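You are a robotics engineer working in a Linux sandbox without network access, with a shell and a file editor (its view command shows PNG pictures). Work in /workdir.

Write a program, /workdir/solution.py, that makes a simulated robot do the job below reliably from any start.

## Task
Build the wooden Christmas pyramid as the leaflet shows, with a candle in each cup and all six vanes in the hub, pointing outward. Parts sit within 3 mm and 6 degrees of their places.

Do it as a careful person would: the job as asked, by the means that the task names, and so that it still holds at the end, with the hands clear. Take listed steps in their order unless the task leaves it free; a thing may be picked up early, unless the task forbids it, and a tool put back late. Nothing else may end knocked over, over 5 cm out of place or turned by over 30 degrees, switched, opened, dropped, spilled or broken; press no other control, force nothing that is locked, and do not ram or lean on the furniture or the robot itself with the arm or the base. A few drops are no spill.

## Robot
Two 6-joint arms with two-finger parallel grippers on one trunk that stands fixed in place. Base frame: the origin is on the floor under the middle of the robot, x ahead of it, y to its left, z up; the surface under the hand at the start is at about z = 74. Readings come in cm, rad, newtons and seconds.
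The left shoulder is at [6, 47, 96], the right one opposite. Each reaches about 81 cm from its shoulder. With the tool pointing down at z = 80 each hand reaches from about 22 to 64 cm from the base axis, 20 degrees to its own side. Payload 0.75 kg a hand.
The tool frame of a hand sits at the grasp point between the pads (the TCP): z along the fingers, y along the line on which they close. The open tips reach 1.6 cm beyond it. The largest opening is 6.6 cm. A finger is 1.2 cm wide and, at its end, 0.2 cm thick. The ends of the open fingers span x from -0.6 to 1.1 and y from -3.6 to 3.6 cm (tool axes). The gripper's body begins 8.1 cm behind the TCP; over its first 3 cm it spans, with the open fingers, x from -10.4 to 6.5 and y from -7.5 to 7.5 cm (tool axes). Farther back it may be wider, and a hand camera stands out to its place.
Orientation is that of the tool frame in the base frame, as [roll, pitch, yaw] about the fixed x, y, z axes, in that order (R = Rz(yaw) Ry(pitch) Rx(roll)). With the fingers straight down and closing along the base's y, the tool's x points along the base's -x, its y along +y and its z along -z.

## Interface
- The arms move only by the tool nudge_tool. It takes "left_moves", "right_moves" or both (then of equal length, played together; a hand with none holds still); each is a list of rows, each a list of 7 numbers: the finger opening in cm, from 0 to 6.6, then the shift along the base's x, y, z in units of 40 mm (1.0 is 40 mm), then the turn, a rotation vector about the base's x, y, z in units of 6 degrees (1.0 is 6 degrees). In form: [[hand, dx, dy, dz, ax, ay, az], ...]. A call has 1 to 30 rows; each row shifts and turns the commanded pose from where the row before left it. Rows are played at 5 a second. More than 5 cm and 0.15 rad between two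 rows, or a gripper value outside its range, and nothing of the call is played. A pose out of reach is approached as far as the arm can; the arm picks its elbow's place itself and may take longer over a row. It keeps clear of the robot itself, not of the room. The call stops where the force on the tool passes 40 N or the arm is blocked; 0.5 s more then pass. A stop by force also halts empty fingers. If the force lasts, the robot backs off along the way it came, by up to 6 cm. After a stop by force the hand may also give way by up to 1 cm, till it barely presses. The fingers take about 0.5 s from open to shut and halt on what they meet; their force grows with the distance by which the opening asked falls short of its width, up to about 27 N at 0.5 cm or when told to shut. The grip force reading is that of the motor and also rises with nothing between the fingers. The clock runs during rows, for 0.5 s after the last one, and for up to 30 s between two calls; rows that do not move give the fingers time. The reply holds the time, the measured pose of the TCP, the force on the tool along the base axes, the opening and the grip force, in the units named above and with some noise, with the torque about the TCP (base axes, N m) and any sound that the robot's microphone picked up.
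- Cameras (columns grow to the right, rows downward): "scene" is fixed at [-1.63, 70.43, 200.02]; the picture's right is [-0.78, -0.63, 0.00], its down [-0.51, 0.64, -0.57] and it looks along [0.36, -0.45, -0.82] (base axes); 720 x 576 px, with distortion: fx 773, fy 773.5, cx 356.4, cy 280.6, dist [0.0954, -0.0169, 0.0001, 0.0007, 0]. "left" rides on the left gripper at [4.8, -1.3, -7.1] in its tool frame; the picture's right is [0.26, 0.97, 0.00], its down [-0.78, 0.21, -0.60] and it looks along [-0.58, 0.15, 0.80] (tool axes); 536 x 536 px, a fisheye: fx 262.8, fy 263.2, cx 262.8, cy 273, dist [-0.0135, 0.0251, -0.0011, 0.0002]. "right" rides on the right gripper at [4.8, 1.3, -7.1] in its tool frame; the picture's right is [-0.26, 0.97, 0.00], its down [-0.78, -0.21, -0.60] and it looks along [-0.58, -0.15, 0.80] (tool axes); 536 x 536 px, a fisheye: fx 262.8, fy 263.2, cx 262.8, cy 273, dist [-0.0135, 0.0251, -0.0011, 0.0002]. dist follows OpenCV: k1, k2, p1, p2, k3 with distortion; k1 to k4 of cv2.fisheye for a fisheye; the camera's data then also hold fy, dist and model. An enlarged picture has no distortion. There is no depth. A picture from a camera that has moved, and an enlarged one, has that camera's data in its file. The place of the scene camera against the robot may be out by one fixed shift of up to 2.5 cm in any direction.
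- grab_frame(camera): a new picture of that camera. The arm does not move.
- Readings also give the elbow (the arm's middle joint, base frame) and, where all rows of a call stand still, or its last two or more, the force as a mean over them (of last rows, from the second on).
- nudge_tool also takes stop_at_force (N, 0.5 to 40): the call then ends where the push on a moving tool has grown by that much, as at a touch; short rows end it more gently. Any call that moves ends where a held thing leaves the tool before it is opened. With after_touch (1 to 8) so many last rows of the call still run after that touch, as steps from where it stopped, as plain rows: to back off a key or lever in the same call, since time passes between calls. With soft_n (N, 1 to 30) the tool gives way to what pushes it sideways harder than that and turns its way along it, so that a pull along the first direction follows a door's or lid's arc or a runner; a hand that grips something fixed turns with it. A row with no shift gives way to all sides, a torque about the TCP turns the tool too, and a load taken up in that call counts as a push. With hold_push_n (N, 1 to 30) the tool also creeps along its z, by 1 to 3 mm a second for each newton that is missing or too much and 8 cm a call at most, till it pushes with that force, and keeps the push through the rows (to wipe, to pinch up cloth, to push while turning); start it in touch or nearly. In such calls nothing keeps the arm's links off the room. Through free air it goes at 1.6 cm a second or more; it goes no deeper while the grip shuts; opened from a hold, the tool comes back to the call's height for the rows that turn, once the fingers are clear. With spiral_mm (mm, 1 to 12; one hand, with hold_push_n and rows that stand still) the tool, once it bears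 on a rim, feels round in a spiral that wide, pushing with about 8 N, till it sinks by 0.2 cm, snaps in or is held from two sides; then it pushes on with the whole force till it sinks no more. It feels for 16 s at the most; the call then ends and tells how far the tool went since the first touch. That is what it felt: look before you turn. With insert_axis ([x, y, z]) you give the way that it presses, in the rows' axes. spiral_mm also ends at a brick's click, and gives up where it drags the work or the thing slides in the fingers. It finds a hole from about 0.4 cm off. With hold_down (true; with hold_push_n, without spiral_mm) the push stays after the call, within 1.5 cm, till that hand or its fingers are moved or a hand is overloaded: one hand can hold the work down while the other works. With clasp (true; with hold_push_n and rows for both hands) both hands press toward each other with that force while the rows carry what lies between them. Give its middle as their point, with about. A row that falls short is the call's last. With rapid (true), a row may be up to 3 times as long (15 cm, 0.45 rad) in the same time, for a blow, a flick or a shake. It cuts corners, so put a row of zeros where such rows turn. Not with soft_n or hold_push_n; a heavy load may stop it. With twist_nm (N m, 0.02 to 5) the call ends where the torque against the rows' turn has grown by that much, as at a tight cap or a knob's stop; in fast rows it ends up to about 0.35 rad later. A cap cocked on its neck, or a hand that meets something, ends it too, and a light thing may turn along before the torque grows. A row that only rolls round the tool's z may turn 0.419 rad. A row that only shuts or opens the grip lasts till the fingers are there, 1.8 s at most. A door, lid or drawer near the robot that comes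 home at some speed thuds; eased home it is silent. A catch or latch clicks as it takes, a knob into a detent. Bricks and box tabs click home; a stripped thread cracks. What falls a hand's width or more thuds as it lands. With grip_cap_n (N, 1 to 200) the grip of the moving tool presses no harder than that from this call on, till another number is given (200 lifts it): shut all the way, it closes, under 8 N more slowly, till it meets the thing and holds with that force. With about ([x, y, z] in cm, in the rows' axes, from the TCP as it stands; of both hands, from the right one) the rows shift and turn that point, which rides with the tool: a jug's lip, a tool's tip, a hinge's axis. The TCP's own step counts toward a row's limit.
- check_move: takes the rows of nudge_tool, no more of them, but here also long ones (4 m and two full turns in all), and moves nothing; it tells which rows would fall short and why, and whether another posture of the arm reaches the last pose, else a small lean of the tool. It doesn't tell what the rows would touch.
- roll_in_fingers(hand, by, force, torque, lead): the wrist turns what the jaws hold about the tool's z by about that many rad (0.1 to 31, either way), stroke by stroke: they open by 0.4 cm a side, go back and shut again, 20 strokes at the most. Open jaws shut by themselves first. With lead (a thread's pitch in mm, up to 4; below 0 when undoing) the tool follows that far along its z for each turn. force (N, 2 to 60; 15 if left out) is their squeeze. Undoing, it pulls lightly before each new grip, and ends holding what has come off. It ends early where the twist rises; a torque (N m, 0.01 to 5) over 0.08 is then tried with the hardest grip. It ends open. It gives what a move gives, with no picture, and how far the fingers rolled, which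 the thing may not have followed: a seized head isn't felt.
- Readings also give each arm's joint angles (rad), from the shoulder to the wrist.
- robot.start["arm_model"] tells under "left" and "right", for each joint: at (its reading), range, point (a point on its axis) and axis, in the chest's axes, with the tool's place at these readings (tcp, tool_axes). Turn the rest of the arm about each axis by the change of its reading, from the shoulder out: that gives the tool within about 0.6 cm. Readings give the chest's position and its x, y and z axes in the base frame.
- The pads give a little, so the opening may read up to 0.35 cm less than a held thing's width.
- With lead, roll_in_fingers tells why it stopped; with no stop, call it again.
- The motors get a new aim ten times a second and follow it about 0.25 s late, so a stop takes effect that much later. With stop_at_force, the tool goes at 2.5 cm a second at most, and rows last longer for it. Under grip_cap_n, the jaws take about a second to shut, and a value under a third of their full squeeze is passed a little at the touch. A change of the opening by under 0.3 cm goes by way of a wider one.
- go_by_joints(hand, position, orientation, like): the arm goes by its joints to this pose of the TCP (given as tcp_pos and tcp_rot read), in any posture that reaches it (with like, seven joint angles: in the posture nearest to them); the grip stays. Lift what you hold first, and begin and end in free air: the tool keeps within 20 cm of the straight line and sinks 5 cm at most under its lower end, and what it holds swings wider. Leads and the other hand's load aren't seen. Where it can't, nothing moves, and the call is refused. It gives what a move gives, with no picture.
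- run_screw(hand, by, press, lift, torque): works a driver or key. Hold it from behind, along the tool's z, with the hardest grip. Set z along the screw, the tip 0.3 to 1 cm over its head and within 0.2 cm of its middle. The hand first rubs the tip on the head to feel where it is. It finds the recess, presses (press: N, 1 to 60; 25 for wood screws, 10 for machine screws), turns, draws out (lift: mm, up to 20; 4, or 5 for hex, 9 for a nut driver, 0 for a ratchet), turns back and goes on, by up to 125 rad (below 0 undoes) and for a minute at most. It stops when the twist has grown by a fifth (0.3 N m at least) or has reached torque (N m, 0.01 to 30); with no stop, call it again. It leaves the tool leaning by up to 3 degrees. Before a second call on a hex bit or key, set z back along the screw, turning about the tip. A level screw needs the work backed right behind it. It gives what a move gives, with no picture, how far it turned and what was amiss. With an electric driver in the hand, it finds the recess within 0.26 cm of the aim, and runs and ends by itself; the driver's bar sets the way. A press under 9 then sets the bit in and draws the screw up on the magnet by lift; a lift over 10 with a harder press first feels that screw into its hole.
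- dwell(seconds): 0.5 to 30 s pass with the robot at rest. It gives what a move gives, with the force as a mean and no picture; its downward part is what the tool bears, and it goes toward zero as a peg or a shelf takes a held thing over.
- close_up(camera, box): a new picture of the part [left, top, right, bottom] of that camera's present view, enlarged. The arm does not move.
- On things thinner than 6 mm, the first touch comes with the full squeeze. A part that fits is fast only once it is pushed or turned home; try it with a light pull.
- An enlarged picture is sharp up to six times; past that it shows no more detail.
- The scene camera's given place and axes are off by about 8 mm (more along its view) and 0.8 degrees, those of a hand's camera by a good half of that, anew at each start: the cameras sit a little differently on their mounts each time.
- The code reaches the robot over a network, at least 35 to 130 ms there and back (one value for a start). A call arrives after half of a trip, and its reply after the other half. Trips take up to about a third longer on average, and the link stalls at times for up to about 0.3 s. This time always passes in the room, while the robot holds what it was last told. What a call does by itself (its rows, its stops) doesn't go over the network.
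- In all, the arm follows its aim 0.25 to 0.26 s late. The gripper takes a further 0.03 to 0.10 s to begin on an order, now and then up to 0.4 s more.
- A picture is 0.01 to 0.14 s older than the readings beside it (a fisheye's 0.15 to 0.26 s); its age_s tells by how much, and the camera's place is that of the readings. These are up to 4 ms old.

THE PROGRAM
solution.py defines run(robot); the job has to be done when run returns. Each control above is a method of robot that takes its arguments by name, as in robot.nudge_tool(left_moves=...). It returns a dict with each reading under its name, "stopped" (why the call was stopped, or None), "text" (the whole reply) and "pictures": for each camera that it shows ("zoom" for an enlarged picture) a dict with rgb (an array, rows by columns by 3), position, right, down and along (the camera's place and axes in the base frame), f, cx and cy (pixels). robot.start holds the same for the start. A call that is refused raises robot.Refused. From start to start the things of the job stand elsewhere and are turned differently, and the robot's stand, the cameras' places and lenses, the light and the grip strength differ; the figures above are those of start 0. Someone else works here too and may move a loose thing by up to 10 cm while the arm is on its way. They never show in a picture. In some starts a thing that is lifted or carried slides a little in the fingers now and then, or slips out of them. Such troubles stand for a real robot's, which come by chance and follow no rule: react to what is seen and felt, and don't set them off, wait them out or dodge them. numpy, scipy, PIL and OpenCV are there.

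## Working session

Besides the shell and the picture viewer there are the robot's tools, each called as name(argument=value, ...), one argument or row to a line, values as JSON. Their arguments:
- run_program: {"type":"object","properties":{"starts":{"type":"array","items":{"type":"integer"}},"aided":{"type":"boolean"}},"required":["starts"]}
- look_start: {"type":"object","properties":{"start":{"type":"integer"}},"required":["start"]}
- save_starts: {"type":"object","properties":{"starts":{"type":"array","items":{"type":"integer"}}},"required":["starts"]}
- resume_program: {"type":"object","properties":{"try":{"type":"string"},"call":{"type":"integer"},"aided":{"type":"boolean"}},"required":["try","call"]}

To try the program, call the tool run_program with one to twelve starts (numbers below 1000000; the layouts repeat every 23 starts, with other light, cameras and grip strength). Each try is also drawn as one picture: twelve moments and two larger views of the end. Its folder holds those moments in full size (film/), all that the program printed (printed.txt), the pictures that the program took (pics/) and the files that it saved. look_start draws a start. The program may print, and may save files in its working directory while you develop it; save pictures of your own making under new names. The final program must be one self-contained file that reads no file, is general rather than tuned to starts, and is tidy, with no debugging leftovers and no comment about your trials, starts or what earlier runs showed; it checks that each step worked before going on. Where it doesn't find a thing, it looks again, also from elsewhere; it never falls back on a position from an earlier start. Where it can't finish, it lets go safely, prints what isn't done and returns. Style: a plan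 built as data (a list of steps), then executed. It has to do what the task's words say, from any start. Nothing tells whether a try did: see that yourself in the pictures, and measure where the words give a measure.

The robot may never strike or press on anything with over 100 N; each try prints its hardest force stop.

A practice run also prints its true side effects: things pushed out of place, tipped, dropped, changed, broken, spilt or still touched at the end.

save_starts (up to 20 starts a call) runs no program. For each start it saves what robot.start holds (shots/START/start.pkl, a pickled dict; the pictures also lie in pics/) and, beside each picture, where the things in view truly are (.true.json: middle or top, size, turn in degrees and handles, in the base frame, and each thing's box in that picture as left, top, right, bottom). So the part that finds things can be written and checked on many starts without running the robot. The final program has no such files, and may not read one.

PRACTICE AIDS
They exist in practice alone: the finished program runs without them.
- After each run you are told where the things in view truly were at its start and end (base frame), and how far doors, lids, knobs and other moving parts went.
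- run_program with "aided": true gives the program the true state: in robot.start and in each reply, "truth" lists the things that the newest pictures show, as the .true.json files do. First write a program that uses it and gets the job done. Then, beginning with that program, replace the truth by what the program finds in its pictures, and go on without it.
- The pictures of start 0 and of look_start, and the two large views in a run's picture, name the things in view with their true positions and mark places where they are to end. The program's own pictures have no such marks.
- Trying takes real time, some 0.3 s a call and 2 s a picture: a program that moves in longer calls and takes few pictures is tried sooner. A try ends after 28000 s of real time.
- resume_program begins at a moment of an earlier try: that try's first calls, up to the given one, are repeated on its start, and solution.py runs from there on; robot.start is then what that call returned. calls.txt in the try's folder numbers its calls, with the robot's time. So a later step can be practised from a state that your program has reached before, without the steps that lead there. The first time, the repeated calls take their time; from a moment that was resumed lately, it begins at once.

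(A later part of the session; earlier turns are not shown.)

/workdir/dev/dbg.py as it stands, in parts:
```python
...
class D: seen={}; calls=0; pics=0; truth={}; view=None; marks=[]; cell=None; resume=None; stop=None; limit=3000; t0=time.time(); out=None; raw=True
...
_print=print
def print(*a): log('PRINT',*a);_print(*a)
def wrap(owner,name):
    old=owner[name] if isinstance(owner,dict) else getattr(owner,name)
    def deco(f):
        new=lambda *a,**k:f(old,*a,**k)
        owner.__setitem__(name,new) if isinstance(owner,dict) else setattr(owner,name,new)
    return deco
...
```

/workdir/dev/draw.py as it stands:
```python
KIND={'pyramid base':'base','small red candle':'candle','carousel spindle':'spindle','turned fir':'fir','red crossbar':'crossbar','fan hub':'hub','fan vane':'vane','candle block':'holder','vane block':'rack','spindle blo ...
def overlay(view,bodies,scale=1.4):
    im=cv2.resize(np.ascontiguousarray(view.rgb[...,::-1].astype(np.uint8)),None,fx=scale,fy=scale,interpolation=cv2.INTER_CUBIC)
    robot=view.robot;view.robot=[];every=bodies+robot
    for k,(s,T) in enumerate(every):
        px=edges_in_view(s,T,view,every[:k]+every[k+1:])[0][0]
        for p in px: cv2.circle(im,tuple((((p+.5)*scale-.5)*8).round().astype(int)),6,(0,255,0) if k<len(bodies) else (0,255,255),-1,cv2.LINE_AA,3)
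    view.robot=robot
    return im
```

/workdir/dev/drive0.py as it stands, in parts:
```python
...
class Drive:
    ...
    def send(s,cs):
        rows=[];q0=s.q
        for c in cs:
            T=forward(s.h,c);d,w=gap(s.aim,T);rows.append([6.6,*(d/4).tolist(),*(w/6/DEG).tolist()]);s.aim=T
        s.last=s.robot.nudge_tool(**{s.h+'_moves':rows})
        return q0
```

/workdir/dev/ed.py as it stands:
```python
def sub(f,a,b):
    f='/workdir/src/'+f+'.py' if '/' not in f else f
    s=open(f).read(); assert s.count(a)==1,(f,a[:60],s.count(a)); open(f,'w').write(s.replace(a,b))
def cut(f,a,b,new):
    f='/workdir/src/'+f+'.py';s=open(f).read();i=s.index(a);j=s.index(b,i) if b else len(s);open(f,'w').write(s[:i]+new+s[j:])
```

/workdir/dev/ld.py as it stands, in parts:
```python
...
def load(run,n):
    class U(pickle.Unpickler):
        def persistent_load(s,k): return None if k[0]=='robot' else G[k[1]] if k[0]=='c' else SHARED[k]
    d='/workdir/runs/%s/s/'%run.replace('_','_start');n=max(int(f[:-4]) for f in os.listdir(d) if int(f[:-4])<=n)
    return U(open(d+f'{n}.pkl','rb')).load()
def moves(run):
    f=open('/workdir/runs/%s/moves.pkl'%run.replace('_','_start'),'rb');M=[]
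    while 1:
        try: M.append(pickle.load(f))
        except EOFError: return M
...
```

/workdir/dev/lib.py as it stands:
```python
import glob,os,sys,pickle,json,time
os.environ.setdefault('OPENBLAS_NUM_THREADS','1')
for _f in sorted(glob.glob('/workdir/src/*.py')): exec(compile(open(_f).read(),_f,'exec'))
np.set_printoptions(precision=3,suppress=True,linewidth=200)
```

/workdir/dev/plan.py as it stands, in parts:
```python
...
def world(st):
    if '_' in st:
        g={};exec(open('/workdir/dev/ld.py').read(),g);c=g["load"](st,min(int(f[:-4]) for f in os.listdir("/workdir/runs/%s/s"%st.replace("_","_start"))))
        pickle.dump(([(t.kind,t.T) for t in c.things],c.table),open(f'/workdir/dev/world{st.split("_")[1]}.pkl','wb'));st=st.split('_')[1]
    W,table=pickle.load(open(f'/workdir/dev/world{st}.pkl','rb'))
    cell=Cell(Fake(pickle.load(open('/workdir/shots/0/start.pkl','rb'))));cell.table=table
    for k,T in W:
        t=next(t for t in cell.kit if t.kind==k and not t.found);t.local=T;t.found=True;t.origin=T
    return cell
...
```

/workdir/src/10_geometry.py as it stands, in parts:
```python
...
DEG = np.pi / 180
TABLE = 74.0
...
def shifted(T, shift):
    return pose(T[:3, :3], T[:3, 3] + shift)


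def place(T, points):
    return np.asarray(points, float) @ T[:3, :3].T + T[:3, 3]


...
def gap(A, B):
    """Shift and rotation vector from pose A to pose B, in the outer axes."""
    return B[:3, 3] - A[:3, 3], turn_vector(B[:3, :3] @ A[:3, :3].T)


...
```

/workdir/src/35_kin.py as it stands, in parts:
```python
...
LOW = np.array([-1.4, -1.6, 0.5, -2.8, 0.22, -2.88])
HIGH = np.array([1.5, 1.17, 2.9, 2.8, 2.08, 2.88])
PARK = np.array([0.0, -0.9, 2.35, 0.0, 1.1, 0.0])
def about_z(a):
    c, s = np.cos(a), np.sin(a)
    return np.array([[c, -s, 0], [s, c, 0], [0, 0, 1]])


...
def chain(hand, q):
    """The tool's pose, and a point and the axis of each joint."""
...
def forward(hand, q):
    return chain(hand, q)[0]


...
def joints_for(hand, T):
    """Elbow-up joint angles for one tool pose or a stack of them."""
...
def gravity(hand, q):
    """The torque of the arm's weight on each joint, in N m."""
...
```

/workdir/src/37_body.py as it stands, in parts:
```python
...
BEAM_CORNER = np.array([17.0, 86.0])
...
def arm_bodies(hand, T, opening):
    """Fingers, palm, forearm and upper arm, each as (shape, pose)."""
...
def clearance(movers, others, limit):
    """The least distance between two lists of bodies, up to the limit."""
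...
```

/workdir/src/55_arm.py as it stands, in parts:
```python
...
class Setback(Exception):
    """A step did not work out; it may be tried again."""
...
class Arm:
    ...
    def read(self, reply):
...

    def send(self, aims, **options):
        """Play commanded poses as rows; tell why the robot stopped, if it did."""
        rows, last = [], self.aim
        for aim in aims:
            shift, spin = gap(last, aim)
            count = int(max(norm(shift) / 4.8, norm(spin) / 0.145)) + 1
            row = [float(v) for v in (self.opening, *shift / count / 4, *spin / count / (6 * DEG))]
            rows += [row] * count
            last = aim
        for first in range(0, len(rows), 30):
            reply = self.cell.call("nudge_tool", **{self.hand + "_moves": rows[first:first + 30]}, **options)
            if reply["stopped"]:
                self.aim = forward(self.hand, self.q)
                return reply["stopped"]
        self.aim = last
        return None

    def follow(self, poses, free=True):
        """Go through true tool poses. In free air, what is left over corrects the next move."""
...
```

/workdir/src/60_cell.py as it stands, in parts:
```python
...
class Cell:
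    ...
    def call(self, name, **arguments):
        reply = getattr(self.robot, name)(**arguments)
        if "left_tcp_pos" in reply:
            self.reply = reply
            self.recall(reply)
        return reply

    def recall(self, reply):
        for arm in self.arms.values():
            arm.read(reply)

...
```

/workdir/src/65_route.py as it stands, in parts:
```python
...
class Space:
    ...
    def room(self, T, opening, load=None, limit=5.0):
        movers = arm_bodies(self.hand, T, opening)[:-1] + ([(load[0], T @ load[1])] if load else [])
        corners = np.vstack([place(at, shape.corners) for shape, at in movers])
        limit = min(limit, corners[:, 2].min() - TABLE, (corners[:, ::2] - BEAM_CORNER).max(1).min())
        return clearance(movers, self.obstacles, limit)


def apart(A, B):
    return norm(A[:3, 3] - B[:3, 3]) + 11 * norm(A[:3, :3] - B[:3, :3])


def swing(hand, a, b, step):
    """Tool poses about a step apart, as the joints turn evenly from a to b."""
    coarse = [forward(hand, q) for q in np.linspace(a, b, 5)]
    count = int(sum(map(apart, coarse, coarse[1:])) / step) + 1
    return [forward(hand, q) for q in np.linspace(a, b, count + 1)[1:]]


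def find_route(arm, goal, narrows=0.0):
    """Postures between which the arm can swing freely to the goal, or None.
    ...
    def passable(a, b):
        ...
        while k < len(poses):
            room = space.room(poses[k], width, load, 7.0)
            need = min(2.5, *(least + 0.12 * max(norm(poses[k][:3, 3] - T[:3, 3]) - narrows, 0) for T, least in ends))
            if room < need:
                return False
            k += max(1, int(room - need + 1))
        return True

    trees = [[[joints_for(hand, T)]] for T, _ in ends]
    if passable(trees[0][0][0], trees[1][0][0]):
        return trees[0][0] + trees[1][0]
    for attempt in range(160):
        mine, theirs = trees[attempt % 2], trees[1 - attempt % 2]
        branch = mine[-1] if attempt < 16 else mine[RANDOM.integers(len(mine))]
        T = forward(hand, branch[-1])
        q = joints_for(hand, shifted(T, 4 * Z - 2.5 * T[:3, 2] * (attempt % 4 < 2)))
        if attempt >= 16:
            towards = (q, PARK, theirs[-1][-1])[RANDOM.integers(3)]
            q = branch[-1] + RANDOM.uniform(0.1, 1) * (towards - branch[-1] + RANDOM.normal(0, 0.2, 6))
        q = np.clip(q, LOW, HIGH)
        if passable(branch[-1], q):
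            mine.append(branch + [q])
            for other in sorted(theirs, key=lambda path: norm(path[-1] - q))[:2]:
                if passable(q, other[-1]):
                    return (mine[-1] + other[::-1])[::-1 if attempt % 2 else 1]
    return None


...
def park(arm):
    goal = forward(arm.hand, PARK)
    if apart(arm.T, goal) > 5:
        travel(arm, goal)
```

View /workdir/runs/026_start67/film.png

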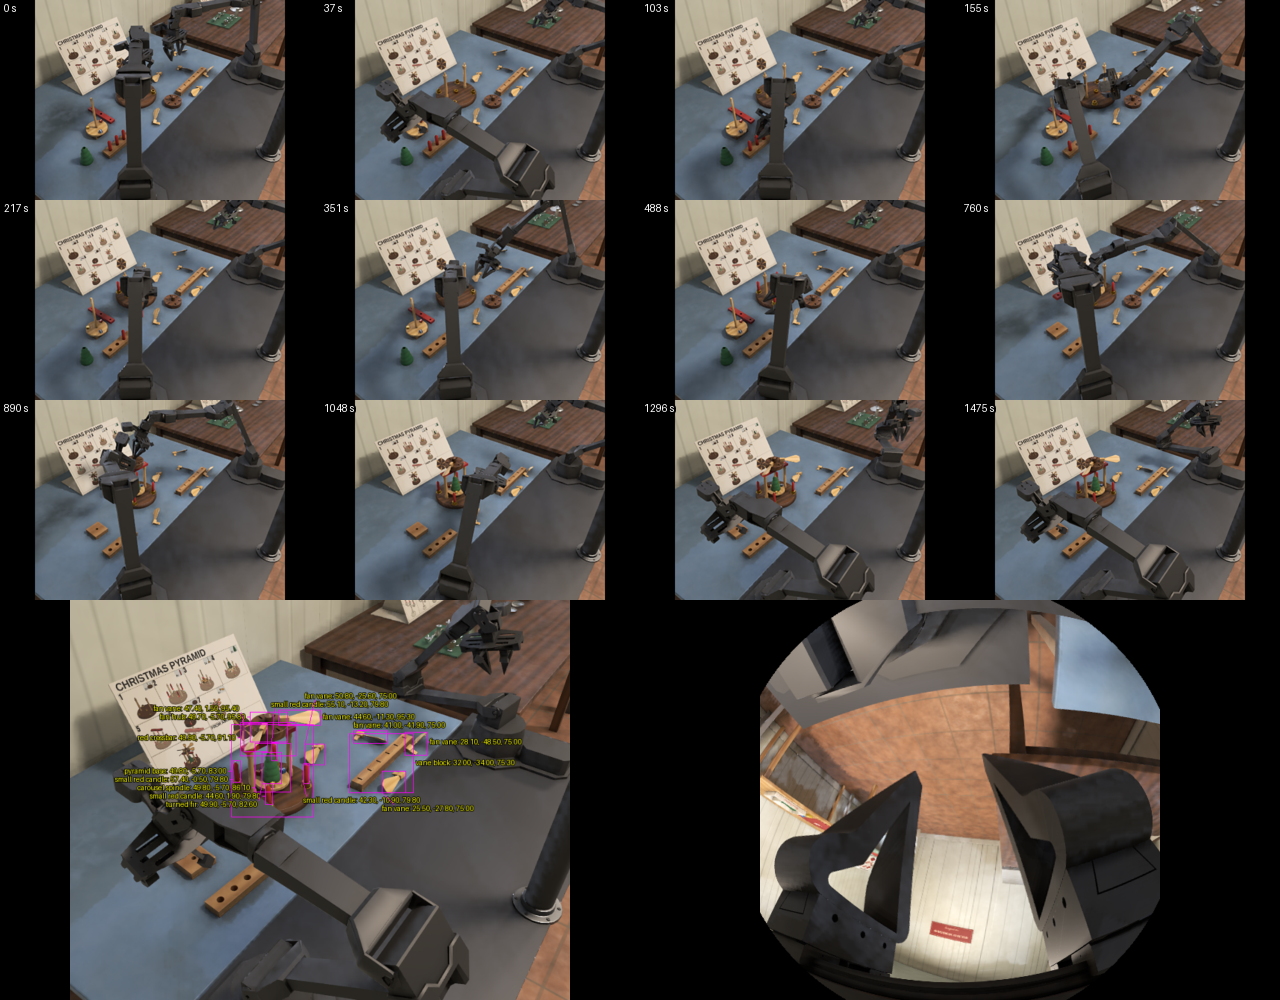

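```bash
cd /workdir && cat src/74_grips.py b.sh build.py; cat src/72_survey.py
```

```text
# ---------------------------------------------------------------- grips

Grip = namedtuple("Grip", "T skew slant width gape cost seating")
STANDOFF, CARRY_ONLY = 4.5, np.inf


def fan(point, closing, along, tilts, width, cost=0.0, seating=0.0, skew=0 * X, gape=None, slant=0 * X):
    """Grips at one point of a part: the tool's pose in the part's axes, tilted about the closing line.

    On the table the jaws may come at the part turned by a skew (degrees), so that closing turns it into line,
    and may set it down turned further by a slant, from which it rolls to rest.
    """
    grips = []
    for tilt in tilts:
        z = turn(closing * tilt * DEG) @ along
        for y in (closing, -closing):
            R = np.c_[np.cross(y, z), y, z]
            T, *turned = (pose(turn(v * DEG) @ R, point) @ pose(p=-PINCH) for v in (0 * X, skew, skew + slant))
            grips.append(Grip(T, *inverse(T) @ turned, width, gape or width + 1.6, cost + (tilt / 110) ** 2, seating))
    return grips


def vane_grips():
    """A vane is seated by its block; by its blade or its tab it can only be carried."""
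    _, across, face = BLADE[:3, :3].T
    grips = fan([0.2, 0, 1.0], Y, -Z, range(-10, 51, 10), 1.2, slant=35 * X)
    grips += fan([0.2, 0, 1.0], Y, -Z, (-30, -20), 1.2, 0, CARRY_ONLY, slant=35 * X)
    for way in (-1, 1):
        grips += fan(place(BLADE, [6.6, 0.7 * way, 0]), -way * face, -way * across, range(-40, 81, 20), 0.26,
                     0, CARRY_ONLY)
    for skew in (22, 44, 62):
        grips += fan(place(BLADE, [6.6, -0.7, 0]), face, across, range(-40, 41, 20), 0.26,
                     (skew / 40) ** 2, CARRY_ONLY, -skew * X, 2.2 + skew / 35)
    grips += fan(place(BLADE, [7.35, 0, 0]), across, -face, range(-40, 41, 20), 4.2, 1.5, CARRY_ONLY, slant=25 * X)
    grips += fan(-1.2 * Z, Y, Z, range(-50, 51, 25), 0.36, 1, CARRY_ONLY)
    return grips + fan(-1.2 * Z, X, Z, range(-60, 61, 30), 1.4, 2, CARRY_ONLY)


def crossbar_grips():
    grips = fan([2.5, 0, 0.85], Y, -Z, range(0, 73, 12), 2.6) + fan([5, 0, 0.85], Y, -Z, range(36, 73, 12), 2.6, 1)
    for way in (-1, 1):
        grips += fan([3.2, 0, 0.6], Z, way * Y, range(-40, 41, 20), 1.2, 1)
        for skew, gape in ((25, 5.2), (46, WIDE)):
            grips += fan([1, 0, 0.85], Y, -Z, range(30, 71, 20), 2.6, skew / 15, CARRY_ONLY, way * skew * Z, gape)
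    return grips


def make_grips():
    """Round parts are held near their tops; lower grips serve to take them up when they have fallen over."""
    candle = fan(5.4 * Z, Y, -Z, range(0, 91, 10), 1.4) + fan(2.2 * Z, Y, -Z, range(60, 136, 25), 1.4, 3, CARRY_ONLY)
    fir = fan(6.55 * Z, Y, -Z, range(30, 91, 10), 2.6) + fan(4.55 * Z, Y, -Z, range(0, 91, 15), 3.6, 0.2)
    fir += fan(2.45 * Z, Y, -Z, range(60, 136, 25), 4.4, 3, CARRY_ONLY)
    return dict(
        base=fan(3.15 * Z, Y, -Z, range(0, 61, 20), 2.1),
        spindle=fan(17.5 * Z, Y, -Z, range(0, 76, 15), 1.0) + fan(12.5 * Z, Y, -Z, range(45, 91, 15), 1.0),
        hub=fan(3.7 * Z, Y, -Z, range(0, 71, 14), 2.2) + fan([3.0, 0, 1.1], Z, -X, range(-50, 51, 25), 2.2, 6),
        candle=candle, fir=fir, crossbar=crossbar_grips(), vane=vane_grips())


GRIPS = make_grips()
SYMMETRIES = {kind: np.array([pose(about_z(2 * np.pi * k / count)) for k in range(count)])
              for kind, count in dict(candle=24, spindle=24, fir=24, hub=24, crossbar=2, vane=1).items()}


def backed(T, distance=STANDOFF):
    return shifted(T, -distance * T[:3, 2])


def strain(hand, T, least=0.04):
    """How awkward tool poses are for the arm; infinite where it can't take them."""
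    q = joints_for(hand, T)
    spare = slack(q)
    cost = 3 * ramp(spare, 0.35, 0.04) ** 2 + 0.1 * q[..., 3] ** 2 + 0.02 * q[..., 5] ** 2
    return np.where(spare > least, cost, np.inf)


#!/bin/bash
cd /workdir; echo "$1" > /tmp/opt.py; shift; python3 build.py dev/draw.py dev/dbg.py "$@" /tmp/opt.py; rm -f /tmp/stop; python3 -c "exec(open('solution.py').read())"
import sys,glob
open('/workdir/solution.py','w').write(''.join(open(f).read() for f in sorted(glob.glob('/workdir/src/*.py'))+sys.argv[1:]).rstrip()+'\n')
STATIONS = [(34, 14, 103, -15, 0), (46, 12, 105, -45, 15), (50, 30, 104, -25, 10),
            (50, 48, 104, -10, 5), (36, 54, 103, 15, -5), (33, 34, 102, -60, 0)]
FOUND, FARTHEST = 0.45, 80.0


def station(hand, x, y, z, yaw, lean):
    R = about_z(-SIDE[hand] * yaw * DEG) @ about_y(np.pi - lean * DEG)
    return pose(R, [x, -SIDE[hand] * y, z])


def overview(arm, stray=0.0):
    """Wide views from above one arm's half of the table."""
    park(arm.partner)
    views = []
    for numbers in STATIONS:
        T = station(arm.hand, *(numbers + stray * RANDOM.uniform(-1, 1, 5) * [6, 7, 0, 40, 10]))
        if slack(joints_for(arm.hand, T)) > 0 and find_route(arm, T):
            travel(arm, T)
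            views.append(arm.cell.picture(arm))
    return views


def revisit(cell, views, measure=lambda view: None):
    """Measure in earlier views, then place their cameras by all that is known."""
    for action in (measure, cell.situate):
        for view in views:
            cell.recall(view.readings)
            action(view)
    cell.recall(cell.reply)


def usual_places(cell, kind):
    """The free holes in the block in which parts of this kind come, and their free seats."""
    block, holes = HOMES.get(kind, (None, []))
    seats = [Seat(thing, hole, None) for thing in cell.all(block) for hole in holes]
    if any(thing.handled and thing.kind == kind for thing in cell.kit):
        seats += free_seats(cell, next(step for step in PLAN if step.part == kind))
    return [seat for seat in seats if all(norm(seat.T[:3, 3] - thing.T[:3, 3]) > 1 for thing in cell.all(kind))]


def discover(cell, thing, views, near=None, least=FOUND):
    """Look for a thing in the views and, if it is there, note its place."""
    def allowed(points):
        nearby = near is None or norm((points - near)[..., :2], axis=-1) < 22
        return nearby & (cell.inland(points) > 1.5) & (thing.kind == "leaflet" or points[..., 0] < FARTHEST)

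    seats, count = usual_places(cell, thing.kind), len(SLOTS) if thing.kind == "hub" else 2
    likely = [seat.T @ T for seat in seats for T in (SYMMETRIES["hub"][:4] if thing.kind == "hub" else [np.eye(4)])]
    mark, T = Search(views, cell.bodies()).find(thing.shape, allowed, likely)
    if mark > least:
        if any(other.parent is thing for other in cell.kit):
            T = min((T @ pose(about_z(2 * np.pi * k / count)) for k in range(count)), key=lambda T: apart(T, thing.T))
        thing.lay(T, 0.4)
        for seat in seats:
            if seat.holds(thing, 0.8, 15):
                thing.seat, at, doubt = (seat, T, 0.2) if seat.mouths else (None, seat.T, 0.05)
                thing.put(seat.host, at, [0.1, 0.1, doubt], 0.03, seat.T)
        thing.found, thing.origin = True, thing.T
        revisit(cell, views, lambda view: cell.track(thing, view))


def take_stock(cell, views, near=None):
    """Strike off the things that have gone from their places, and look for all that are missing."""
    gone = []
    revisit(cell, views, lambda view: gone.extend(cell.scan(view)))
    for thing in gone:
        thing.found = gone.count(thing) < 2
    for thing in cell.kit:
        if not thing.found:
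            discover(cell, thing, views, near)


def find_base(cell, views):
    """Find the base in a single view, bring all views into agreement on it, and let them decide where its posts are."""
    cell.table = Search(views, []).table_outline()
    base, best = cell.kit[0], (0, None)
    for view in sorted(views, key=lambda view: abs(view.T[1, 3]))[:6]:
        if best[0] < 0.65:
            found = Search([view], []).find(base.shape, lambda points: cell.inland(points) > 0)
            best = max(best, found, key=lambda pair: pair[0])
    mark, T = best
    for _ in range(2 if mark > FOUND else 0):
        if apart(T, base.T) > 5:
            base.lay(T, 2.0)
            base.found, base.origin = True, base.T
            views.sort(key=lambda view: norm(view.T[:3, 3] - base.middle))
            revisit(cell, views, lambda view: cell.track(base, view))
            cell.table = Search(views, cell.bodies()).table_outline()
            T = max(lookalikes(*base.body), key=lambda twin: Search(views, []).check(base.shape, twin, 0)[0])
    return base.found


def survey(cell):
    """Learn where the cameras sit, how the readings err and where everything lies."""
    views = []
    for arm in cell.arms.values():
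        arm.glide(shifted(arm.T, Z * max(0.5, 103 - arm.T[2, 3])), 2)
    for stray in (0, 1, 1):
        fresh = []
        for arm in cell.arms.values():
            own = overview(arm, stray)
            for shape, T in finger_bodies(np.eye(4), WIDE):
                finger = Frame(cell.belief, arm, T, spread(0.03, 0.004))
                revisit(cell, own, lambda view: cell.measure(finger, shape, view, []))
            fresh += own
        views = fresh + views[:6]
        if cell.things or find_base(cell, views):
            take_stock(cell, views)
        if all(thing.found for thing in cell.kit if thing.shape.portable or thing.kind == "base"):
            break
```

```bash
cd /workdir && cp -r src bak/src_f && cat > dev/exp1.py <<'E'
def run(robot):
    cell=Cell(robot);arm=cell.arms['right'];D.cell=cell
    park(arm);park(arm.partner)
    out=open('exp.txt','w',buffering=1)
    def rows_for(poses,last):
        rows=[]
        for T in poses:
            s,w=gap(last,T);rows.append([6.6,*map(float,s/4),*map(float,w/(6*DEG))]);last=T
        return rows
    rs=np.random.default_rng(1);data=[]
    for k in range(400):
        q=rs.uniform(LOW,HIGH)
        if k%2: q[1:3]=rs.uniform([-1.6,1.8],[0.3,2.9])
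        qs=np.linspace(arm.q,q,31)[1:];poses=[forward('right',v) for v in qs]
        try: r=robot.check_move(right_moves=rows_for(poses,arm.aim));t=r['text']
        except robot.Refused as e: t='REFUSED '+str(e)
        data.append((qs,t))
    pickle.dump(data,open('exp.pkl','wb'))
    def go(q):
        qs=np.linspace(joints_for('right',arm.aim),q,21)[1:];poses=[forward('right',v) for v in qs]
        arm.send(poses);_print('GO',q,'got',arm.q,'aim',arm.aim[:3,3],'\n',cell.reply['text'][:900],'\nstopped',cell.reply['stopped'],list(cell.reply),file=out)
    go(np.array([-0.3,-1.5,2.7,0,1.9,-1.1]))
    go(PARK)
    go(np.array([0.5,0.2,1.9,0.3,1.3,-1.1]))
    T=forward('right',PARK)
    try:
        r=cell.call('go_by_joints',hand='right',position=[float(v) for v in T[:3,3]],orientation=[float(v) for v in Rotation.from_matrix(T[:3,:3]).as_euler('xyz')],like=[float(v) for v in np.insert(PARK,2,0)])
        _print('JOINTS',r['text'],arm.q,file=out)
    except robot.Refused as e: _print('REFUSED',e,file=out)
E
./b.sh "D.limit=5400" dev/exp1.py
```

```text
(no output)
```

run_program(
  starts=[67],
  aided=true,
)

```text
start 67: the program ran to its end; ended at 45 s after 406 calls; force stops 0; side effects: none; picture: runs/027_start67/film.png
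truly, at the start (base frame, cm): pyramid base middle [49.8, -5.7, 83.0], turned 80.0 degrees; small red candle middle [34.0, 30.8, 78.1], turned -94.0 degrees; small red candle middle [33.8, 26.8, 78.1], turned -94.0 degrees; small red candle middle [33.5, 22.8, 78.1], turned -94.0 degrees; small red candle middle [33.2, 18.8, 78.1], turned -94.0 degrees; carousel spindle middle [47.4, 25.5, 84.4], turned -96.0 degrees; turned fir middle [39.2, 39.4, 78.0], turned -53.0 degrees; red crossbar middle [53.8, 16.6, 74.6], turned 178.0 degrees; fan hub middle [30.4, -12.1, 76.6], turned 85.0 degrees; fan vane middle [25.5, -27.8, 75.0], turned 87.0 degrees; fan vane middle [30.5, 1.7, 75.0], turned -62.0 degrees; fan vane middle [53.9, -57.6, 75.0], turned -129.0 degrees; fan vane middle [41.0, -41.9, 75.0], turned -178.0 degrees; fan vane middle [50.8, -25.6, 75.0], turned 100.0 degrees; fan vane middle [28.1, -48.5, 75.0], turned -92.0 degrees; candle block middle [33.6, 24.8, 75.0], turned -94.0 degrees
truly, at the end (base frame, cm): pyramid base middle [49.8, -5.7, 83.0], turned 80.0 degrees; small red candle middle [34.0, 30.8, 78.1], turned -94.0 degrees; small red candle middle [33.8, 26.8, 78.1], turned -94.0 degrees; small red candle middle [33.5, 22.8, 78.1], turned -94.0 degrees; small red candle middle [33.2, 18.8, 78.1], turned -94.0 degrees; carousel spindle middle [47.4, 25.5, 84.4], turned -96.0 degrees; turned fir middle [39.2, 39.4, 78.0], turned -53.0 degrees; red crossbar middle [53.8, 16.6, 74.6], turned 178.0 degrees; fan hub middle [30.4, -12.1, 76.6], turned 85.0 degrees; fan vane middle [25.5, -27.8, 75.0], turned 87.0 degrees; fan vane middle [30.5, 1.7, 75.0], turned -62.0 degrees; fan vane middle [53.9, -57.6, 75.0], turned -129.0 degrees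; fan vane middle [41.0, -41.9, 75.0], turned -178.0 degrees; fan vane middle [50.8, -25.6, 75.0], turned 100.0 degrees; fan vane middle [28.1, -48.5, 75.0], turned -92.0 degrees; vane block middle [32.0, -34.0, 75.3], turned -90.0 degrees
```

```bash
cd /workdir && cut -c1-700 runs/027_start67/exp.txt; cat > /tmp/a.py <<'E'
exec(open('/workdir/dev/ld.py').read())
import re,collections
d=pickle.load(open('runs/027_start67/exp.pkl','rb'))
c=collections.Counter(re.sub(r'[-\d.]+','#',re.sub(r'(\d+, )+','',t))[:400] for _,t in d)
for t,n in c.most_common(8): print(n,t)
print([t for _,t in d if 'itself' in t][:2])
E
python3 /tmp/a.py
```

```text
GO [-0.3 -1.5  2.7  0.   1.9 -1.1] got [-0.1  -1.31  2.6  -0.03  1.64 -0.64] aim [  5.32 -46.79  94.98] 
 t: 37.6
left_tcp_pos: [27.08, 47.16, 106.1]
left_tcp_rot: [3.14, 0.595, -3.138]
left_force: [0.6, -1.2, 0.4]
left_moment: [-0.01, 0.02, 0.05]
left_gripper_width: 6.62
left_gripper_force: 0.0
left_joint angles: [-0.009, -0.906, 0.0, 2.361, 0.002, 1.091, -0.005]
left_elbow: [-13.91, 46.68, 119.21]
right_tcp_pos: [11.45, -48.14, 98.31]
right_tcp_rot: [-2.992, 0.15, -2.59]
right_force: [0.9, -1.1, 2.7]
right_moment: [0.0, -0.04, 0.06]
right_gripper_width: 6.6
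right_gripper_force: 0.1
right_joint angles: [-0.099, -1.309, 0.0, 2.599, -0.031, 1.642, -0.644]
right_elbow: [-21.52, -44.59, 109.48]
right hand out of reach, approached as far as the arm can: row 14 (row 14: the arm would meet the robot's body; short by 0.3 cm and 0.017 rad)
right joints allow a turn about the tool's z of: [0.873, 0.0]
chest position: [-0.02, 0.0, 96.01]
chest axes: [[1.0, 0.0, 0.0], [0.0, 1.0, 0.0], [0.0, 0.0, 1.0]] 
stopped None ['stopped', 'text', 't', 'left_tcp_pos', 'left_tcp_rot', 'left_force', 'left_moment', 'left_gripper_width', 'left_gripper_force', 'left_joint angles', 'left_elbow', 'right_tcp_pos', 'right_tcp_rot', 'right_force', 'right_moment', 'right_gripper_width', 'right_gripper_force', 'right_joint angles', 'right_elbow', 'right hand out of reach, approached as far as the arm can', "right joints allow a turn about the tool's z of", 'chest position', 'chest axes', 'truth', 'pictures']
GO [ 0.   -0.9   2.35  0.    1.1   0.  ] got [ 0.9  -1.28  2.55 -0.12  1.81  0.43] aim [ 27.12 -47.   106.35] 
 t: 39.0
left_tcp_pos: [27.08, 47.16, 106.09]
left_tcp_rot: [3.14, 0.595, -3.138]
left_force: [1.2, -0.5, 0.9]
left_moment: [0.01, -0.01, 0.07]
left_gripper_width: 6.62
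left_gripper_force: 0.1
left_joint angles: [-0.009, -0.906, 0.0, 2.361, 0.002, 1.091, -0.005]
left_elbow: [-13.91, 46.68, 119.21]
right_tcp_pos: [9.52, -46.32, 99.32]
right_tcp_rot: [-3.063, 0.104, -2.707]
right_force: [-0.7, -1.7, -2.5]
right_moment: [0.06, -0.01, 0.08]
right_gripper_width: 6.6
right_gripper_force: 0.0
right_joint angles: [0.895, -1.283, 0.0, 2.552, -0.12, 1.813, 0.431]
right_elbow: [-10.87, -67.88, 110.29]
right hand out of reach, approached as far as the arm can: row 4 (row 4: the arm would meet the robot's body; short by 1.3 cm and 0.052 rad)
right joints allow a turn about the tool's z of: [0.0, -0.349]
chest position: [-0.02, 0.0, 96.01]
chest axes: [[1.0, 0.0, 0.0], [0.0, 1.0, 0.0], [0.0, 0.0, 1.0]] 
stopped None ['stopped', 'text', 't', 'left_tcp_pos', 'left_tcp_rot', 'left_force', 'left_moment', 'left_gripper_width', 'left_gripper_force', 'left_joint angles', 'left_elbow', 'right_tcp_pos', 'right_tcp_rot', 'right_force', 'right_moment', 'right_gripper_width', 'right_gripper_force', 'right_joint angles', 'right_elbow', 'right hand out of reach, approached as far as the arm can', "right joints allow a turn about the tool's z of", 'chest position', 'chest axes', 'truth', 'pictures']
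GO [ 0.5  0.2  1.9  0.3  1.3 -1.1] got [ 1.01  0.07  2.29  0.11  1.22 -0.87] aim [ 32.26 -26.18  90.51] 
 t: 43.4
left_tcp_pos: [27.07, 47.16, 106.09]
left_tcp_rot: [3.14, 0.595, -3.138]
left_force: [0.9, -0.4, 0.1]
left_moment: [-0.02, 0.0, 0.04]
left_gripper_width: 6.62
left_gripper_force: 0.1
left_joint angles: [-0.009, -0.906, 0.0, 2.361, 0.002, 1.091, -0.007]
left_elbow: [-13.91, 46.68, 119.21]
right_tcp_pos: [15.2, -28.29, 86.07]
right_tcp_rot: [2.745, -0.216, -1.278]
right_force: [-1.9, -4.3, 0.6]
right_moment: [-0.1, -0.02, -0.04]
right_gripper_width: 6.6
right_gripper_force: 0.0
right_joint angles: [1.012, 0.073, 0.0, 2.292, 0.112, 1.216, -0.871]
right_elbow: [10.17, -40.1, 125.5]
right hand out of reach, approached as far as the arm can: row 19 (row 19: the arm would meet the robot's body; short by 1.7 cm and 0.087 rad)
right joints allow a turn about the tool's z of: [1.745, 0.0]
chest position: [-0.02, 0.0, 96.01]
chest axes: [[1.0, 0.0, 0.0], [0.0, 1.0, 0.0], [0.0, 0.0, 1.0]] 
stopped None ['stopped', 'text', 't', 'left_tcp_pos', 'left_tcp_rot', 'left_force', 'left_moment', 'left_gripper_width', 'left_gripper_force', 'left_joint angles', 'left_elbow', 'right_tcp_pos', 'right_tcp_rot', 'right_force', 'right_moment', 'right_gripper_width', 'right_gripper_force', 'right_joint angles', 'right_elbow', 'right hand out of reach, approached as far as the arm can', "right joints allow a turn about the tool's z of", 'chest position', 'chest axes', 'truth', 'pictures']
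JOINTS t: 45.3
left_tcp_pos: [27.07, 47.16, 106.09]
left_tcp_rot: [3.14, 0.595, -3.138]
left_force: [-0.6, -0.2, -0.8]
left_moment: [0.01, 0.02, 0.05]
left_gripper_width: 6.62
left_gripper_force: 0.1
left_joint angles: [-0.009, -0.906, 0.0, 2.361, 0.002, 1.091, -0.007]
left_elbow: [-13.91, 46.68, 119.21]
right_tcp_pos: [27.04, -46.88, 106.07]
right_tcp_rot: [-3.136, 0.578, -3.131]
right_force: [1.8, 1.8, 2.4]
right_moment: [-0.04, 0.1, 0.01]
right_gripper_width: 6.6
right_gripper_force: 0.1
right_joint angles: [0.009, -0.894, 0.0, 2.353, -0.003, 1.107, 0.0]
right_elbow: [-13.48, -47.03, 119.22]
chest position: [-0.02, 0.0, 96.01]
chest axes: [[1.0, 0.0, 0.0], [0.0, 1.0, 0.0], [0.0, 0.0, 1.0]] [ 0.01 -0.89  2.35 -0.    1.11  0.  ]
359 every row is in reach
18 right hand would fall short: row # (row #: the arm would meet the robot's body; short by # cm and # rad; no clear posture reaches the last pose from here)
16 right hand would fall short: row # (row #: the arm would meet the robot's body; short by # cm and # rad; no clear posture reaches the last pose from here; it does with the tool turned by [#] rad about the base axes)
7 right hand would fall short: row # (row #: the arm can't take that pose from this posture; short by # cm and # rad; another posture of the arm reaches the last pose)
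[]
```

```bash
cd /workdir && cat > /tmp/a.py <<'E'
exec(open('/workdir/dev/ld.py').read())
import re,collections
np.set_printoptions(precision=2,suppress=True,linewidth=200)
d=pickle.load(open('runs/027_start67/exp.pkl','rb'))
def feats(q):
    T,p,a=chain('right',q);B=arm_bodies('right',T,6.6)
    r=(p[3]-p[0])@about_z(q[0])[:,0]
    corners=np.vstack([place(at,s.corners) for s,at in B[:-1]])
    return np.array([r,norm(T[:3,3]-p[0]),clearance(B[:3],B[-1:],20) if r>0 else -9,(corners[:,::2]-BEAM_CORNER).max(1).min(),*T[:3,3]])
for qs,t in d:
    m=re.search(r'row (\d+):',t)
    if m:
        q=qs[int(m[1])-1];f=feats(q)
        if f[3]>0: print('body' if 'body' in t else 'pose',q,f)
print('ok ones')
F=np.array([feats(qs[-1]) for qs,t in d if 'every' in t]);print(F[np.argsort(F[:,1])[:5]]);print(F[np.argsort(F[:,0])[:3]]); print(feats(PARK))
for run in sorted(glob.glob('runs/02[3-6]_*')):
    r=run[5:].replace('_start','_')
    for m in moves(r):
        n,h,a,q0,goal,q1=m[:6]
        e=apart(forward(h,goal),forward(h,q1))
        if e>2.5 and r!='026_67': print(r,n,h,a,round(e,1),q1,goal-q1)
E
python3 /tmp/a.py 2>&1 | cut -c1-170
```

```text
body [ 0.29 -0.5   2.65  0.12  1.08 -1.93] [ 15.93  16.08   2.93   1.52  19.14 -40.85  89.06]
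body [ 0.65  0.11  2.5  -0.1   0.88 -1.7 ] [ 24.32  23.46   8.54   0.68  20.88 -37.55  80.52]
pose [-0.03 -1.17  2.15  0.39  0.61  1.07] [ -0.32  39.44  -9.    23.38  25.28 -43.2  130.2 ]
body [-1.08 -1.05  2.67  0.38  1.66 -1.21] [  6.97   8.59   0.61   7.59  14.58 -47.26  96.21]
body [-0.28 -1.35  2.85 -0.79  1.23 -0.4 ] [  1.92  16.65   0.97   8.32  11.51 -62.58  98.03]
pose [-0.96 -0.76  1.32  1.15  0.92 -1.98] [ -0.55  60.9   -9.    31.89  24.41 -48.04 154.04]
body [ 1.12 -0.85  2.83 -0.57  1.14 -1.72] [  8.86  15.17  -0.18   3.37  19.41 -42.02  90.93]
pose [-0.37 -1.    1.77 -1.63  1.06 -1.56] [ -1.19  53.61  -9.    28.     4.16 -64.96 146.48]
body [-0.38 -0.87  2.63  0.45  1.72  0.37] [ 10.4    9.65   0.7    8.92  13.01 -40.51  97.32]
pose [ 0.78 -1.18  2.14  1.58  0.84  0.34] [ -0.96  45.53  -9.    23.98   2.62 -29.49 137.9 ]
pose [-0.4  -1.18  2.18 -1.17  0.93 -0.29] [ -0.36  39.59  -9.    23.07  12.29 -65.66 130.35]
pose [-0.45 -1.18  2.18 -1.12  0.76 -0.21] [ -0.21  41.03  -9.    23.01  14.33 -64.75 132.04]
pose [-0.41 -1.27  2.32 -0.12  0.6  -1.1 ] [ -0.74  33.74  -9.    21.8   22.97 -55.89 123.77]
body [-0.82 -0.42  2.75  0.68  1.16 -0.15] [ 14.96  17.25   3.57   2.15  21.91 -47.22  89.35]
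body [0.42 0.12 2.59 0.01 0.6  2.08] [ 22.03  25.76   6.04   0.15  22.86 -39.43  78.06]
body [-0.39 -0.19  2.76  0.8   0.96  1.22] [ 16.54  20.42   3.23   0.96  22.57 -41.12  85.62]
body [ 0.06 -0.57  2.76 -0.91  1.83 -1.44] [ 13.28  15.94  -1.11   8.04   9.1  -62.01 100.38]
body [ 0.03 -1.16  2.63  0.03  1.49  1.64] [  4.65   8.24  -0.49   8.51  14.18 -46.21  96.7 ]
body [ 0.88 -0.17  2.7   0.8   1.53  1.23] [ 18.11  16.3    2.59   2.83  -0.44 -32.25  93.44]
body [ 1.15 -1.    2.72 -1.25  1.83 -2.14] [  7.56  21.74   1.74  14.89  23.37 -53.03 107.6 ]
body [ 0.07 -0.22  2.48 -0.01  1.4   0.52] [ 22.46  13.79   5.1    2.03  18.51 -46.43  90.21]
body [-0.39 -1.09  2.66  0.07  1.41 -1.27] [  6.12   9.34  -0.21   7.26  15.03 -49.3   95.37]
body [ 0.94 -0.28  2.75 -1.12  1.24 -1.55] [ 16.24  22.1    2.26   3.82  27.85 -45.97  92.83]
ok ones
[[ 17.12   9.85   2.4   10.79  15.46 -47.59  98.67]
 [ 26.3   10.52   2.69  10.7   14.97 -50.39 100.33]
 [ 24.35  10.8    3.75  12.29  15.35 -44.82 100.96]
 [ 16.93  14.43   4.29   7.97  20.27 -45.51  97.56]
 [  2.79  15.25   5.76  15.61  18.69 -46.93 104.47]]
[[ -50.47   69.24   -9.     27.42  -35.82  -81.68  138.92]
 [ -50.32   74.98   -9.     28.39   -3.26 -105.49  141.99]
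 [ -49.92   51.47   -9.     28.39  -26.7   -46.26  135.74]]
[  9.98  23.52  12.99  18.54  27.12 -47.   106.35]
023_19 609 right (True,) 2.5 [ 0.38  0.85  1.   -0.31  1.03 -1.34] [ 0.    0.01  0.03  0.   -0.02  0.  ]
024_12 483 left () 36.3 [ 0.2   0.87  1.    0.88  0.85 -1.38] [ 0.24 -0.21 -0.22 -0.13  0.63  0.06]
024_17 137 left (False,) 2.5 [ 0.98  0.91  1.23 -0.63  0.46  0.9 ] [ 0.03  0.01 -0.01  0.01 -0.   -0.01]
024_17 138 left (False,) 2.9 [ 0.98  0.91  1.23 -0.63  0.47  0.9 ] [ 0.03  0.01 -0.02  0.   -0.   -0.  ]
024_17 139 left (False,) 2.7 [ 0.99  0.91  1.22 -0.63  0.47  0.92] [ 0.03  0.01 -0.01  0.01 -0.01 -0.01]
024_2 887 right (True,) 2.8 [ 1.01  0.85  1.24  1.04  0.28 -1.66] [-0.    0.01  0.02 -0.02  0.01  0.02]
024_20 443 left () 2.5 [0.21 0.83 0.75 0.2  1.29 0.42] [-0.01 -0.03  0.12  0.03 -0.06 -0.01]
024_33 1098 right () 2.5 [ 0.35  0.93  0.82  0.23  2.19 -2.74] [ 0.01  0.07 -0.07  0.02  0.06 -0.06]
025_24 58 left (False,) 2.7 [ 1.06  0.66  1.78 -1.37  0.45 -1.31] [ 0.04 -0.    0.01 -0.02 -0.01  0.02]
025_24 59 left (False,) 3.1 [ 1.06  0.66  1.78 -1.37  0.45 -1.29] [ 0.05  0.    0.   -0.   -0.    0.01]
025_32 670 right () 32.5 [ 0.33  0.65  1.22  0.65  0.83 -1.18] [ 0.46 -0.18 -0.34 -0.73  0.21  1.2 ]
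025_32 860 left () 4.1 [0.27 0.7  0.79 0.59 2.19 2.16] [ 0.02  0.13 -0.16  0.04  0.1   0.17]
025_34 705 right (True,) 2.5 [ 0.58  0.91  0.92 -0.32  1.21 -1.92] [-0.    0.02  0.02  0.01 -0.    0.  ]
025_52 305 left () 3.3 [ 0.44  0.68  1.15  0.64  1.05 -1.42] [-0.03  0.03 -0.1   0.04  0.09  0.04]
026_49 58 left (False,) 2.8 [ 0.73  0.75  1.4   0.08  0.63 -0.15] [ 0.04  0.    0.    0.   -0.    0.01]
026_56 1194 right () 3.5 [ 0.35  0.92  0.82  0.23  2.19 -2.72] [ 0.01  0.08 -0.07  0.02  0.05 -0.09]
026_59 57 right (False,) 2.6 [ 0.83  0.74  1.43 -0.12  0.68  0.17] [ 0.03  0.    0.    0.   -0.01 -0.01]
026_59 58 right (False,) 2.6 [ 0.84  0.74  1.42 -0.13  0.67  0.19] [ 0.03  0.   -0.    0.01  0.   -0.01]
026_61 57 right (False,) 2.9 [ 1.08  0.95  1.14 -0.83  0.85  1.57] [ 0.03 -0.    0.    0.   -0.01 -0.  ]
026_61 363 left () 18.6 [0.23 0.59 1.25 0.87 1.2  1.44] [ 0.17 -0.19 -0.17 -0.1   0.06  0.45]
026_63 57 left (False,) 2.8 [ 0.95  0.9   1.24 -0.61  0.44  0.86] [ 0.03 -0.    0.   -0.01 -0.01  0.01]
026_63 58 left (False,) 2.7 [ 0.98  0.91  1.21 -0.62  0.47  0.9 ] [ 0.03 -0.01  0.02 -0.02 -0.02  0.02]
026_63 59 left (False,) 2.7 [ 0.99  0.91  1.22 -0.64  0.46  0.92] [ 0.03 -0.01  0.01 -0.01 -0.01  0.01]
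026_64 862 left (True,) 2.6 [ 1.1   0.9   0.95 -0.08  0.95 -1.71] [ 0.    0.01  0.02 -0.    0.   -0.  ]
026_65 134 left (False,) 2.8 [ 0.8   0.72  1.48 -0.03  0.59  0.02] [ 0.04 -0.   -0.    0.    0.   -0.  ]
026_66 460 left () 66.2 [ 0.04  0.64  1.21  0.9   0.88 -1.35] [ 0.95  0.23 -0.01  1.02 -0.42 -0.36]
```

```bash
cd /workdir && cat > /tmp/e.py <<'E'
exec(open('dev/ed.py').read())
sub('55_arm','''    def send(self, aims, **options):
        """Play commanded poses as rows; tell why the robot stopped, if it did."""''','''    def send(self, aims):
        """Play commanded poses as rows; tell why the robot stopped, if it did."""''')
sub('55_arm','''rows[first:first + 30]}, **options)
            if reply["stopped"]:
                self.aim = forward(self.hand, self.q)
                return reply["stopped"]
''','''rows[first:first + 30]})
            self.aim = forward(self.hand, self.q)
            if reply["stopped"]:
                return reply["stopped"]
            if "out of reach" in reply["text"] and apart(self.aim, last) > 8:
                raise Setback(f"the {self.hand} arm fell short")
''')
sub('65_route','''        movers = arm_bodies(self.hand, T, opening)[:-1] + ([(load[0], T @ load[1])] if load else [])
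        corners = np.vstack([place(at, shape.corners) for shape, at in movers])
        limit = min(limit, corners[:, 2].min() - TABLE, (corners[:, ::2] - BEAM_CORNER).max(1).min())
        return clearance(movers, self.obstacles, limit)
''','''        *ends, forearm, upper_arm = ([(load[0], T @ load[1])] if load else []) + arm_bodies(self.hand, T, opening)
        corners = np.vstack([place(at, shape.corners) for shape, at in ends + [forearm]])
        limit = min(limit, corners[:, 2].min() - TABLE, (corners[:, ::2] - BEAM_CORNER).max(1).min())
        return clearance([upper_arm], ends, clearance(ends + [forearm], self.obstacles, limit))
''')
sub('65_route','''    trees = [[[joints_for''','''    def straightened(route):
        onward = next((k for k in reversed(range(2, len(route))) if passable(route[0], route[k])), 1)
        return route[:1] + straightened(route[onward:]) if route else []

    trees = [[[joints_for''')
sub('65_route','''RANDOM.normal(0, 0.2, 6))
''','''RANDOM.normal(0, 0.2, 6))
            q[1] = max(q[1], PARK[1])
''')
sub('65_route','''return (mine[-1] + other[::-1])[::-1 if attempt % 2 else 1]''','''return straightened((mine[-1] + other[::-1])[::-1 if attempt % 2 else 1])''')
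E
python3 /tmp/e.py; grep -n "send(" src/*.py; cat dev/lib.py | head -20
cat > /tmp/a.py <<'E'
exec(open('/workdir/dev/ld.py').read())
import time
np.set_printoptions(precision=2,suppress=True,linewidth=200)
c=load('026_67',787);c2=load('026_67',794)
m=[m for m in moves('026_67') if m[0]==794][0]
stuck=c2.reply
c2.recall(c.reply)
arm=c2.arms['right']
q=m[4]
goal=shifted(forward('right',q+arm.offsets+np.r_[0,arm.bending,0]*gravity('right',q)),arm.footing)
def feats(T):
    q=joints_for('right',T);T,p,a=chain('right',q);B=arm_bodies('right',T,6.6)
    return np.array([(p[3]-p[0])@about_z(q[0])[:,0],norm(T[:3,3]-p[0]),clearance(B[-1:],B[:3],20)])
for rep in (c.reply,stuck):
  c2.recall(rep);R=[]
  for k in range(30 if rep is c.reply else 2):
    t=time.time();r=find_route(arm,goal)
    if r:
        P=[T for a,b in zip(r,r[1:]) for T in swing('right',a,b,2)]
        R.append([len(r),len(P)*2,time.time()-t,*np.min([feats(T) for T in P],0)])
    else: print('none')
  print(np.min(R,0),np.mean(R,0),np.max(R,0))
E
python3 /tmp/a.py
```

```text
src/55_arm.py:79:    def send(self, aims):
src/55_arm.py:107:        stopped = self.send(aims + aims[-1:])
src/55_arm.py:135:        if self.send([self.aim] * 3):
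src/55_arm.py:136:            self.send([self.aim] * 3)
import glob,os,sys,pickle,json,time
os.environ.setdefault('OPENBLAS_NUM_THREADS','1')
for _f in sorted(glob.glob('/workdir/src/*.py')): exec(compile(open(_f).read(),_f,'exec'))
np.set_printoptions(precision=3,suppress=True,linewidth=200)
[ 3.   18.    0.2  12.78 26.96 10.57] [ 3.37 51.47  0.39 47.97 47.5  13.23] [  4.   146.     1.34  53.15  51.94  15.58]
[  2.   110.     0.03   1.02  14.96   6.53] [  2.   110.     0.03   1.02  14.96   6.53] [  2.   110.     0.03   1.02  14.96   6.53]
```

```bash
cd /workdir && cat > dev/exp2.py <<'E'
D.folded=0
@wrap(G,'advance')
def _(old,cell,step):
    if D.folded<2:
        arm=list(cell.arms.values())[D.folded];D.folded+=1
        park(arm)
        arm.follow(swing(arm.hand,PARK,np.array([-0.3,-1.5,2.7,0,1.9,-1.1]),3))
    old(cell,step)
E
./b.sh "D.limit=5400;D.stop='candle 3'" dev/exp2.py; grep -n "Step(" src/32_steps.py
```

```text
6:    *[Step(f"candle {k + 1} in a cup", "candle", "base", CUP_SEATS, [CUP_RIM - CUP_FLOOR]) for k in range(4)],
7:    Step("spindle in the bearing", "spindle", "base", [pose(p=CUP_FLOOR * Z)], [14.6, CUP_RIM - CUP_FLOOR]),
8:    Step("fir over the spindle", "fir", "base", [pose(p=(CUP_FLOOR + CAROUSEL_TOP) * Z)],
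10:    Step("crossbar on the posts", "crossbar", "base", [pose(p=POST_SHOULDER * Z)],
12:    Step("hub on the spindle", "hub", "base", [pose(p=(CUP_FLOOR + SPINDLE_LENGTH - HUB_BORE) * Z)], [HUB_BORE]),
13:    *[Step(f"vane {k + 1} in the hub", "vane", "hub", SLOTS, [TAB]) for k in range(6)],
```

run_program(
  starts=[67],
  aided=true,
)

```text
start 67: the program ran to its end; ended at 307 s after 192 calls; force stops 0; side effects: none; picture: runs/028_start67/film.png
truly, at the start (base frame, cm): pyramid base middle [49.8, -5.7, 83.0], turned 80.0 degrees; small red candle middle [34.0, 30.8, 78.1], turned -94.0 degrees; small red candle middle [33.8, 26.8, 78.1], turned -94.0 degrees; small red candle middle [33.5, 22.8, 78.1], turned -94.0 degrees; small red candle middle [33.2, 18.8, 78.1], turned -94.0 degrees; carousel spindle middle [47.4, 25.5, 84.4], turned -96.0 degrees; turned fir middle [39.2, 39.4, 78.0], turned -53.0 degrees; red crossbar middle [53.8, 16.6, 74.6], turned 178.0 degrees; fan hub middle [30.4, -12.1, 76.6], turned 85.0 degrees; fan vane middle [25.5, -27.8, 75.0], turned 87.0 degrees; fan vane middle [30.5, 1.7, 75.0], turned -62.0 degrees; fan vane middle [53.9, -57.6, 75.0], turned -129.0 degrees; fan vane middle [41.0, -41.9, 75.0], turned -178.0 degrees; fan vane middle [50.8, -25.6, 75.0], turned 100.0 degrees; fan vane middle [28.1, -48.5, 75.0], turned -92.0 degrees; candle block middle [33.6, 24.8, 75.0], turned -94.0 degrees
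truly, at the end (base frame, cm): pyramid base middle [49.8, -5.7, 83.0], turned 80.0 degrees; small red candle middle [34.1, 30.7, 78.1], turned -94.0 degrees; small red candle middle [55.1, -13.2, 79.8], turned -101.0 degrees; small red candle middle [57.4, -0.4, 79.8], turned 110.0 degrees; small red candle middle [33.2, 18.7, 78.1], turned -94.0 degrees; carousel spindle middle [47.4, 25.5, 84.4], turned -96.0 degrees; turned fir middle [39.2, 39.4, 78.0], turned -53.0 degrees; red crossbar middle [53.8, 16.6, 74.6], turned 178.0 degrees; fan hub middle [30.4, -12.1, 76.6], turned 85.0 degrees; fan vane middle [25.5, -27.8, 75.0], turned 87.0 degrees; fan vane middle [30.5, 1.7, 75.0], turned -62.0 degrees; fan vane middle [53.9, -57.6, 75.0], turned -129.0 degrees; fan vane middle [41.0, -41.9, 75.0], turned -178.0 degrees; fan vane middle [50.8, -25.6, 75.0], turned 100.0 degrees; fan vane middle [28.1, -48.5, 75.0], turned -92.0 degrees; vane block middle [32.0, -34.0, 75.3], turned -90.0 degrees
Setback: the left arm fell short
Setback: the right arm fell short
Not done: candle 3 in a cup, candle 4 in a cup, spindle in the bearing, fir over the spindle, crossbar on the posts, hub on the spindle, vane 1 in the hub, vane 2 in the hub, vane 3 in the hub, vane 4 in the hub, vane 5 in the hub, vane 6 in the hub
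```

```bash
cd /workdir && python3 build.py && cp -r src bak/src_g && awk 'length>120' solution.py | wc -l && python3 -c "exec(open('solution.py').read())" && (python3 -m pyflakes solution.py 2>&1 | head); grep -n "open(\|pickle\|print(" solution.py; wc -l solution.py; md5sum solution.py
```

```text
0
python3.13: No module named pyflakes
2372:            print("Setback:", trouble)
2389:    print("Not done: " + ", ".join(faults) if faults else "The pyramid is built.")
2403 solution.py
24666b8d42265d9f229fc2b479d6de2b  solution.py
```

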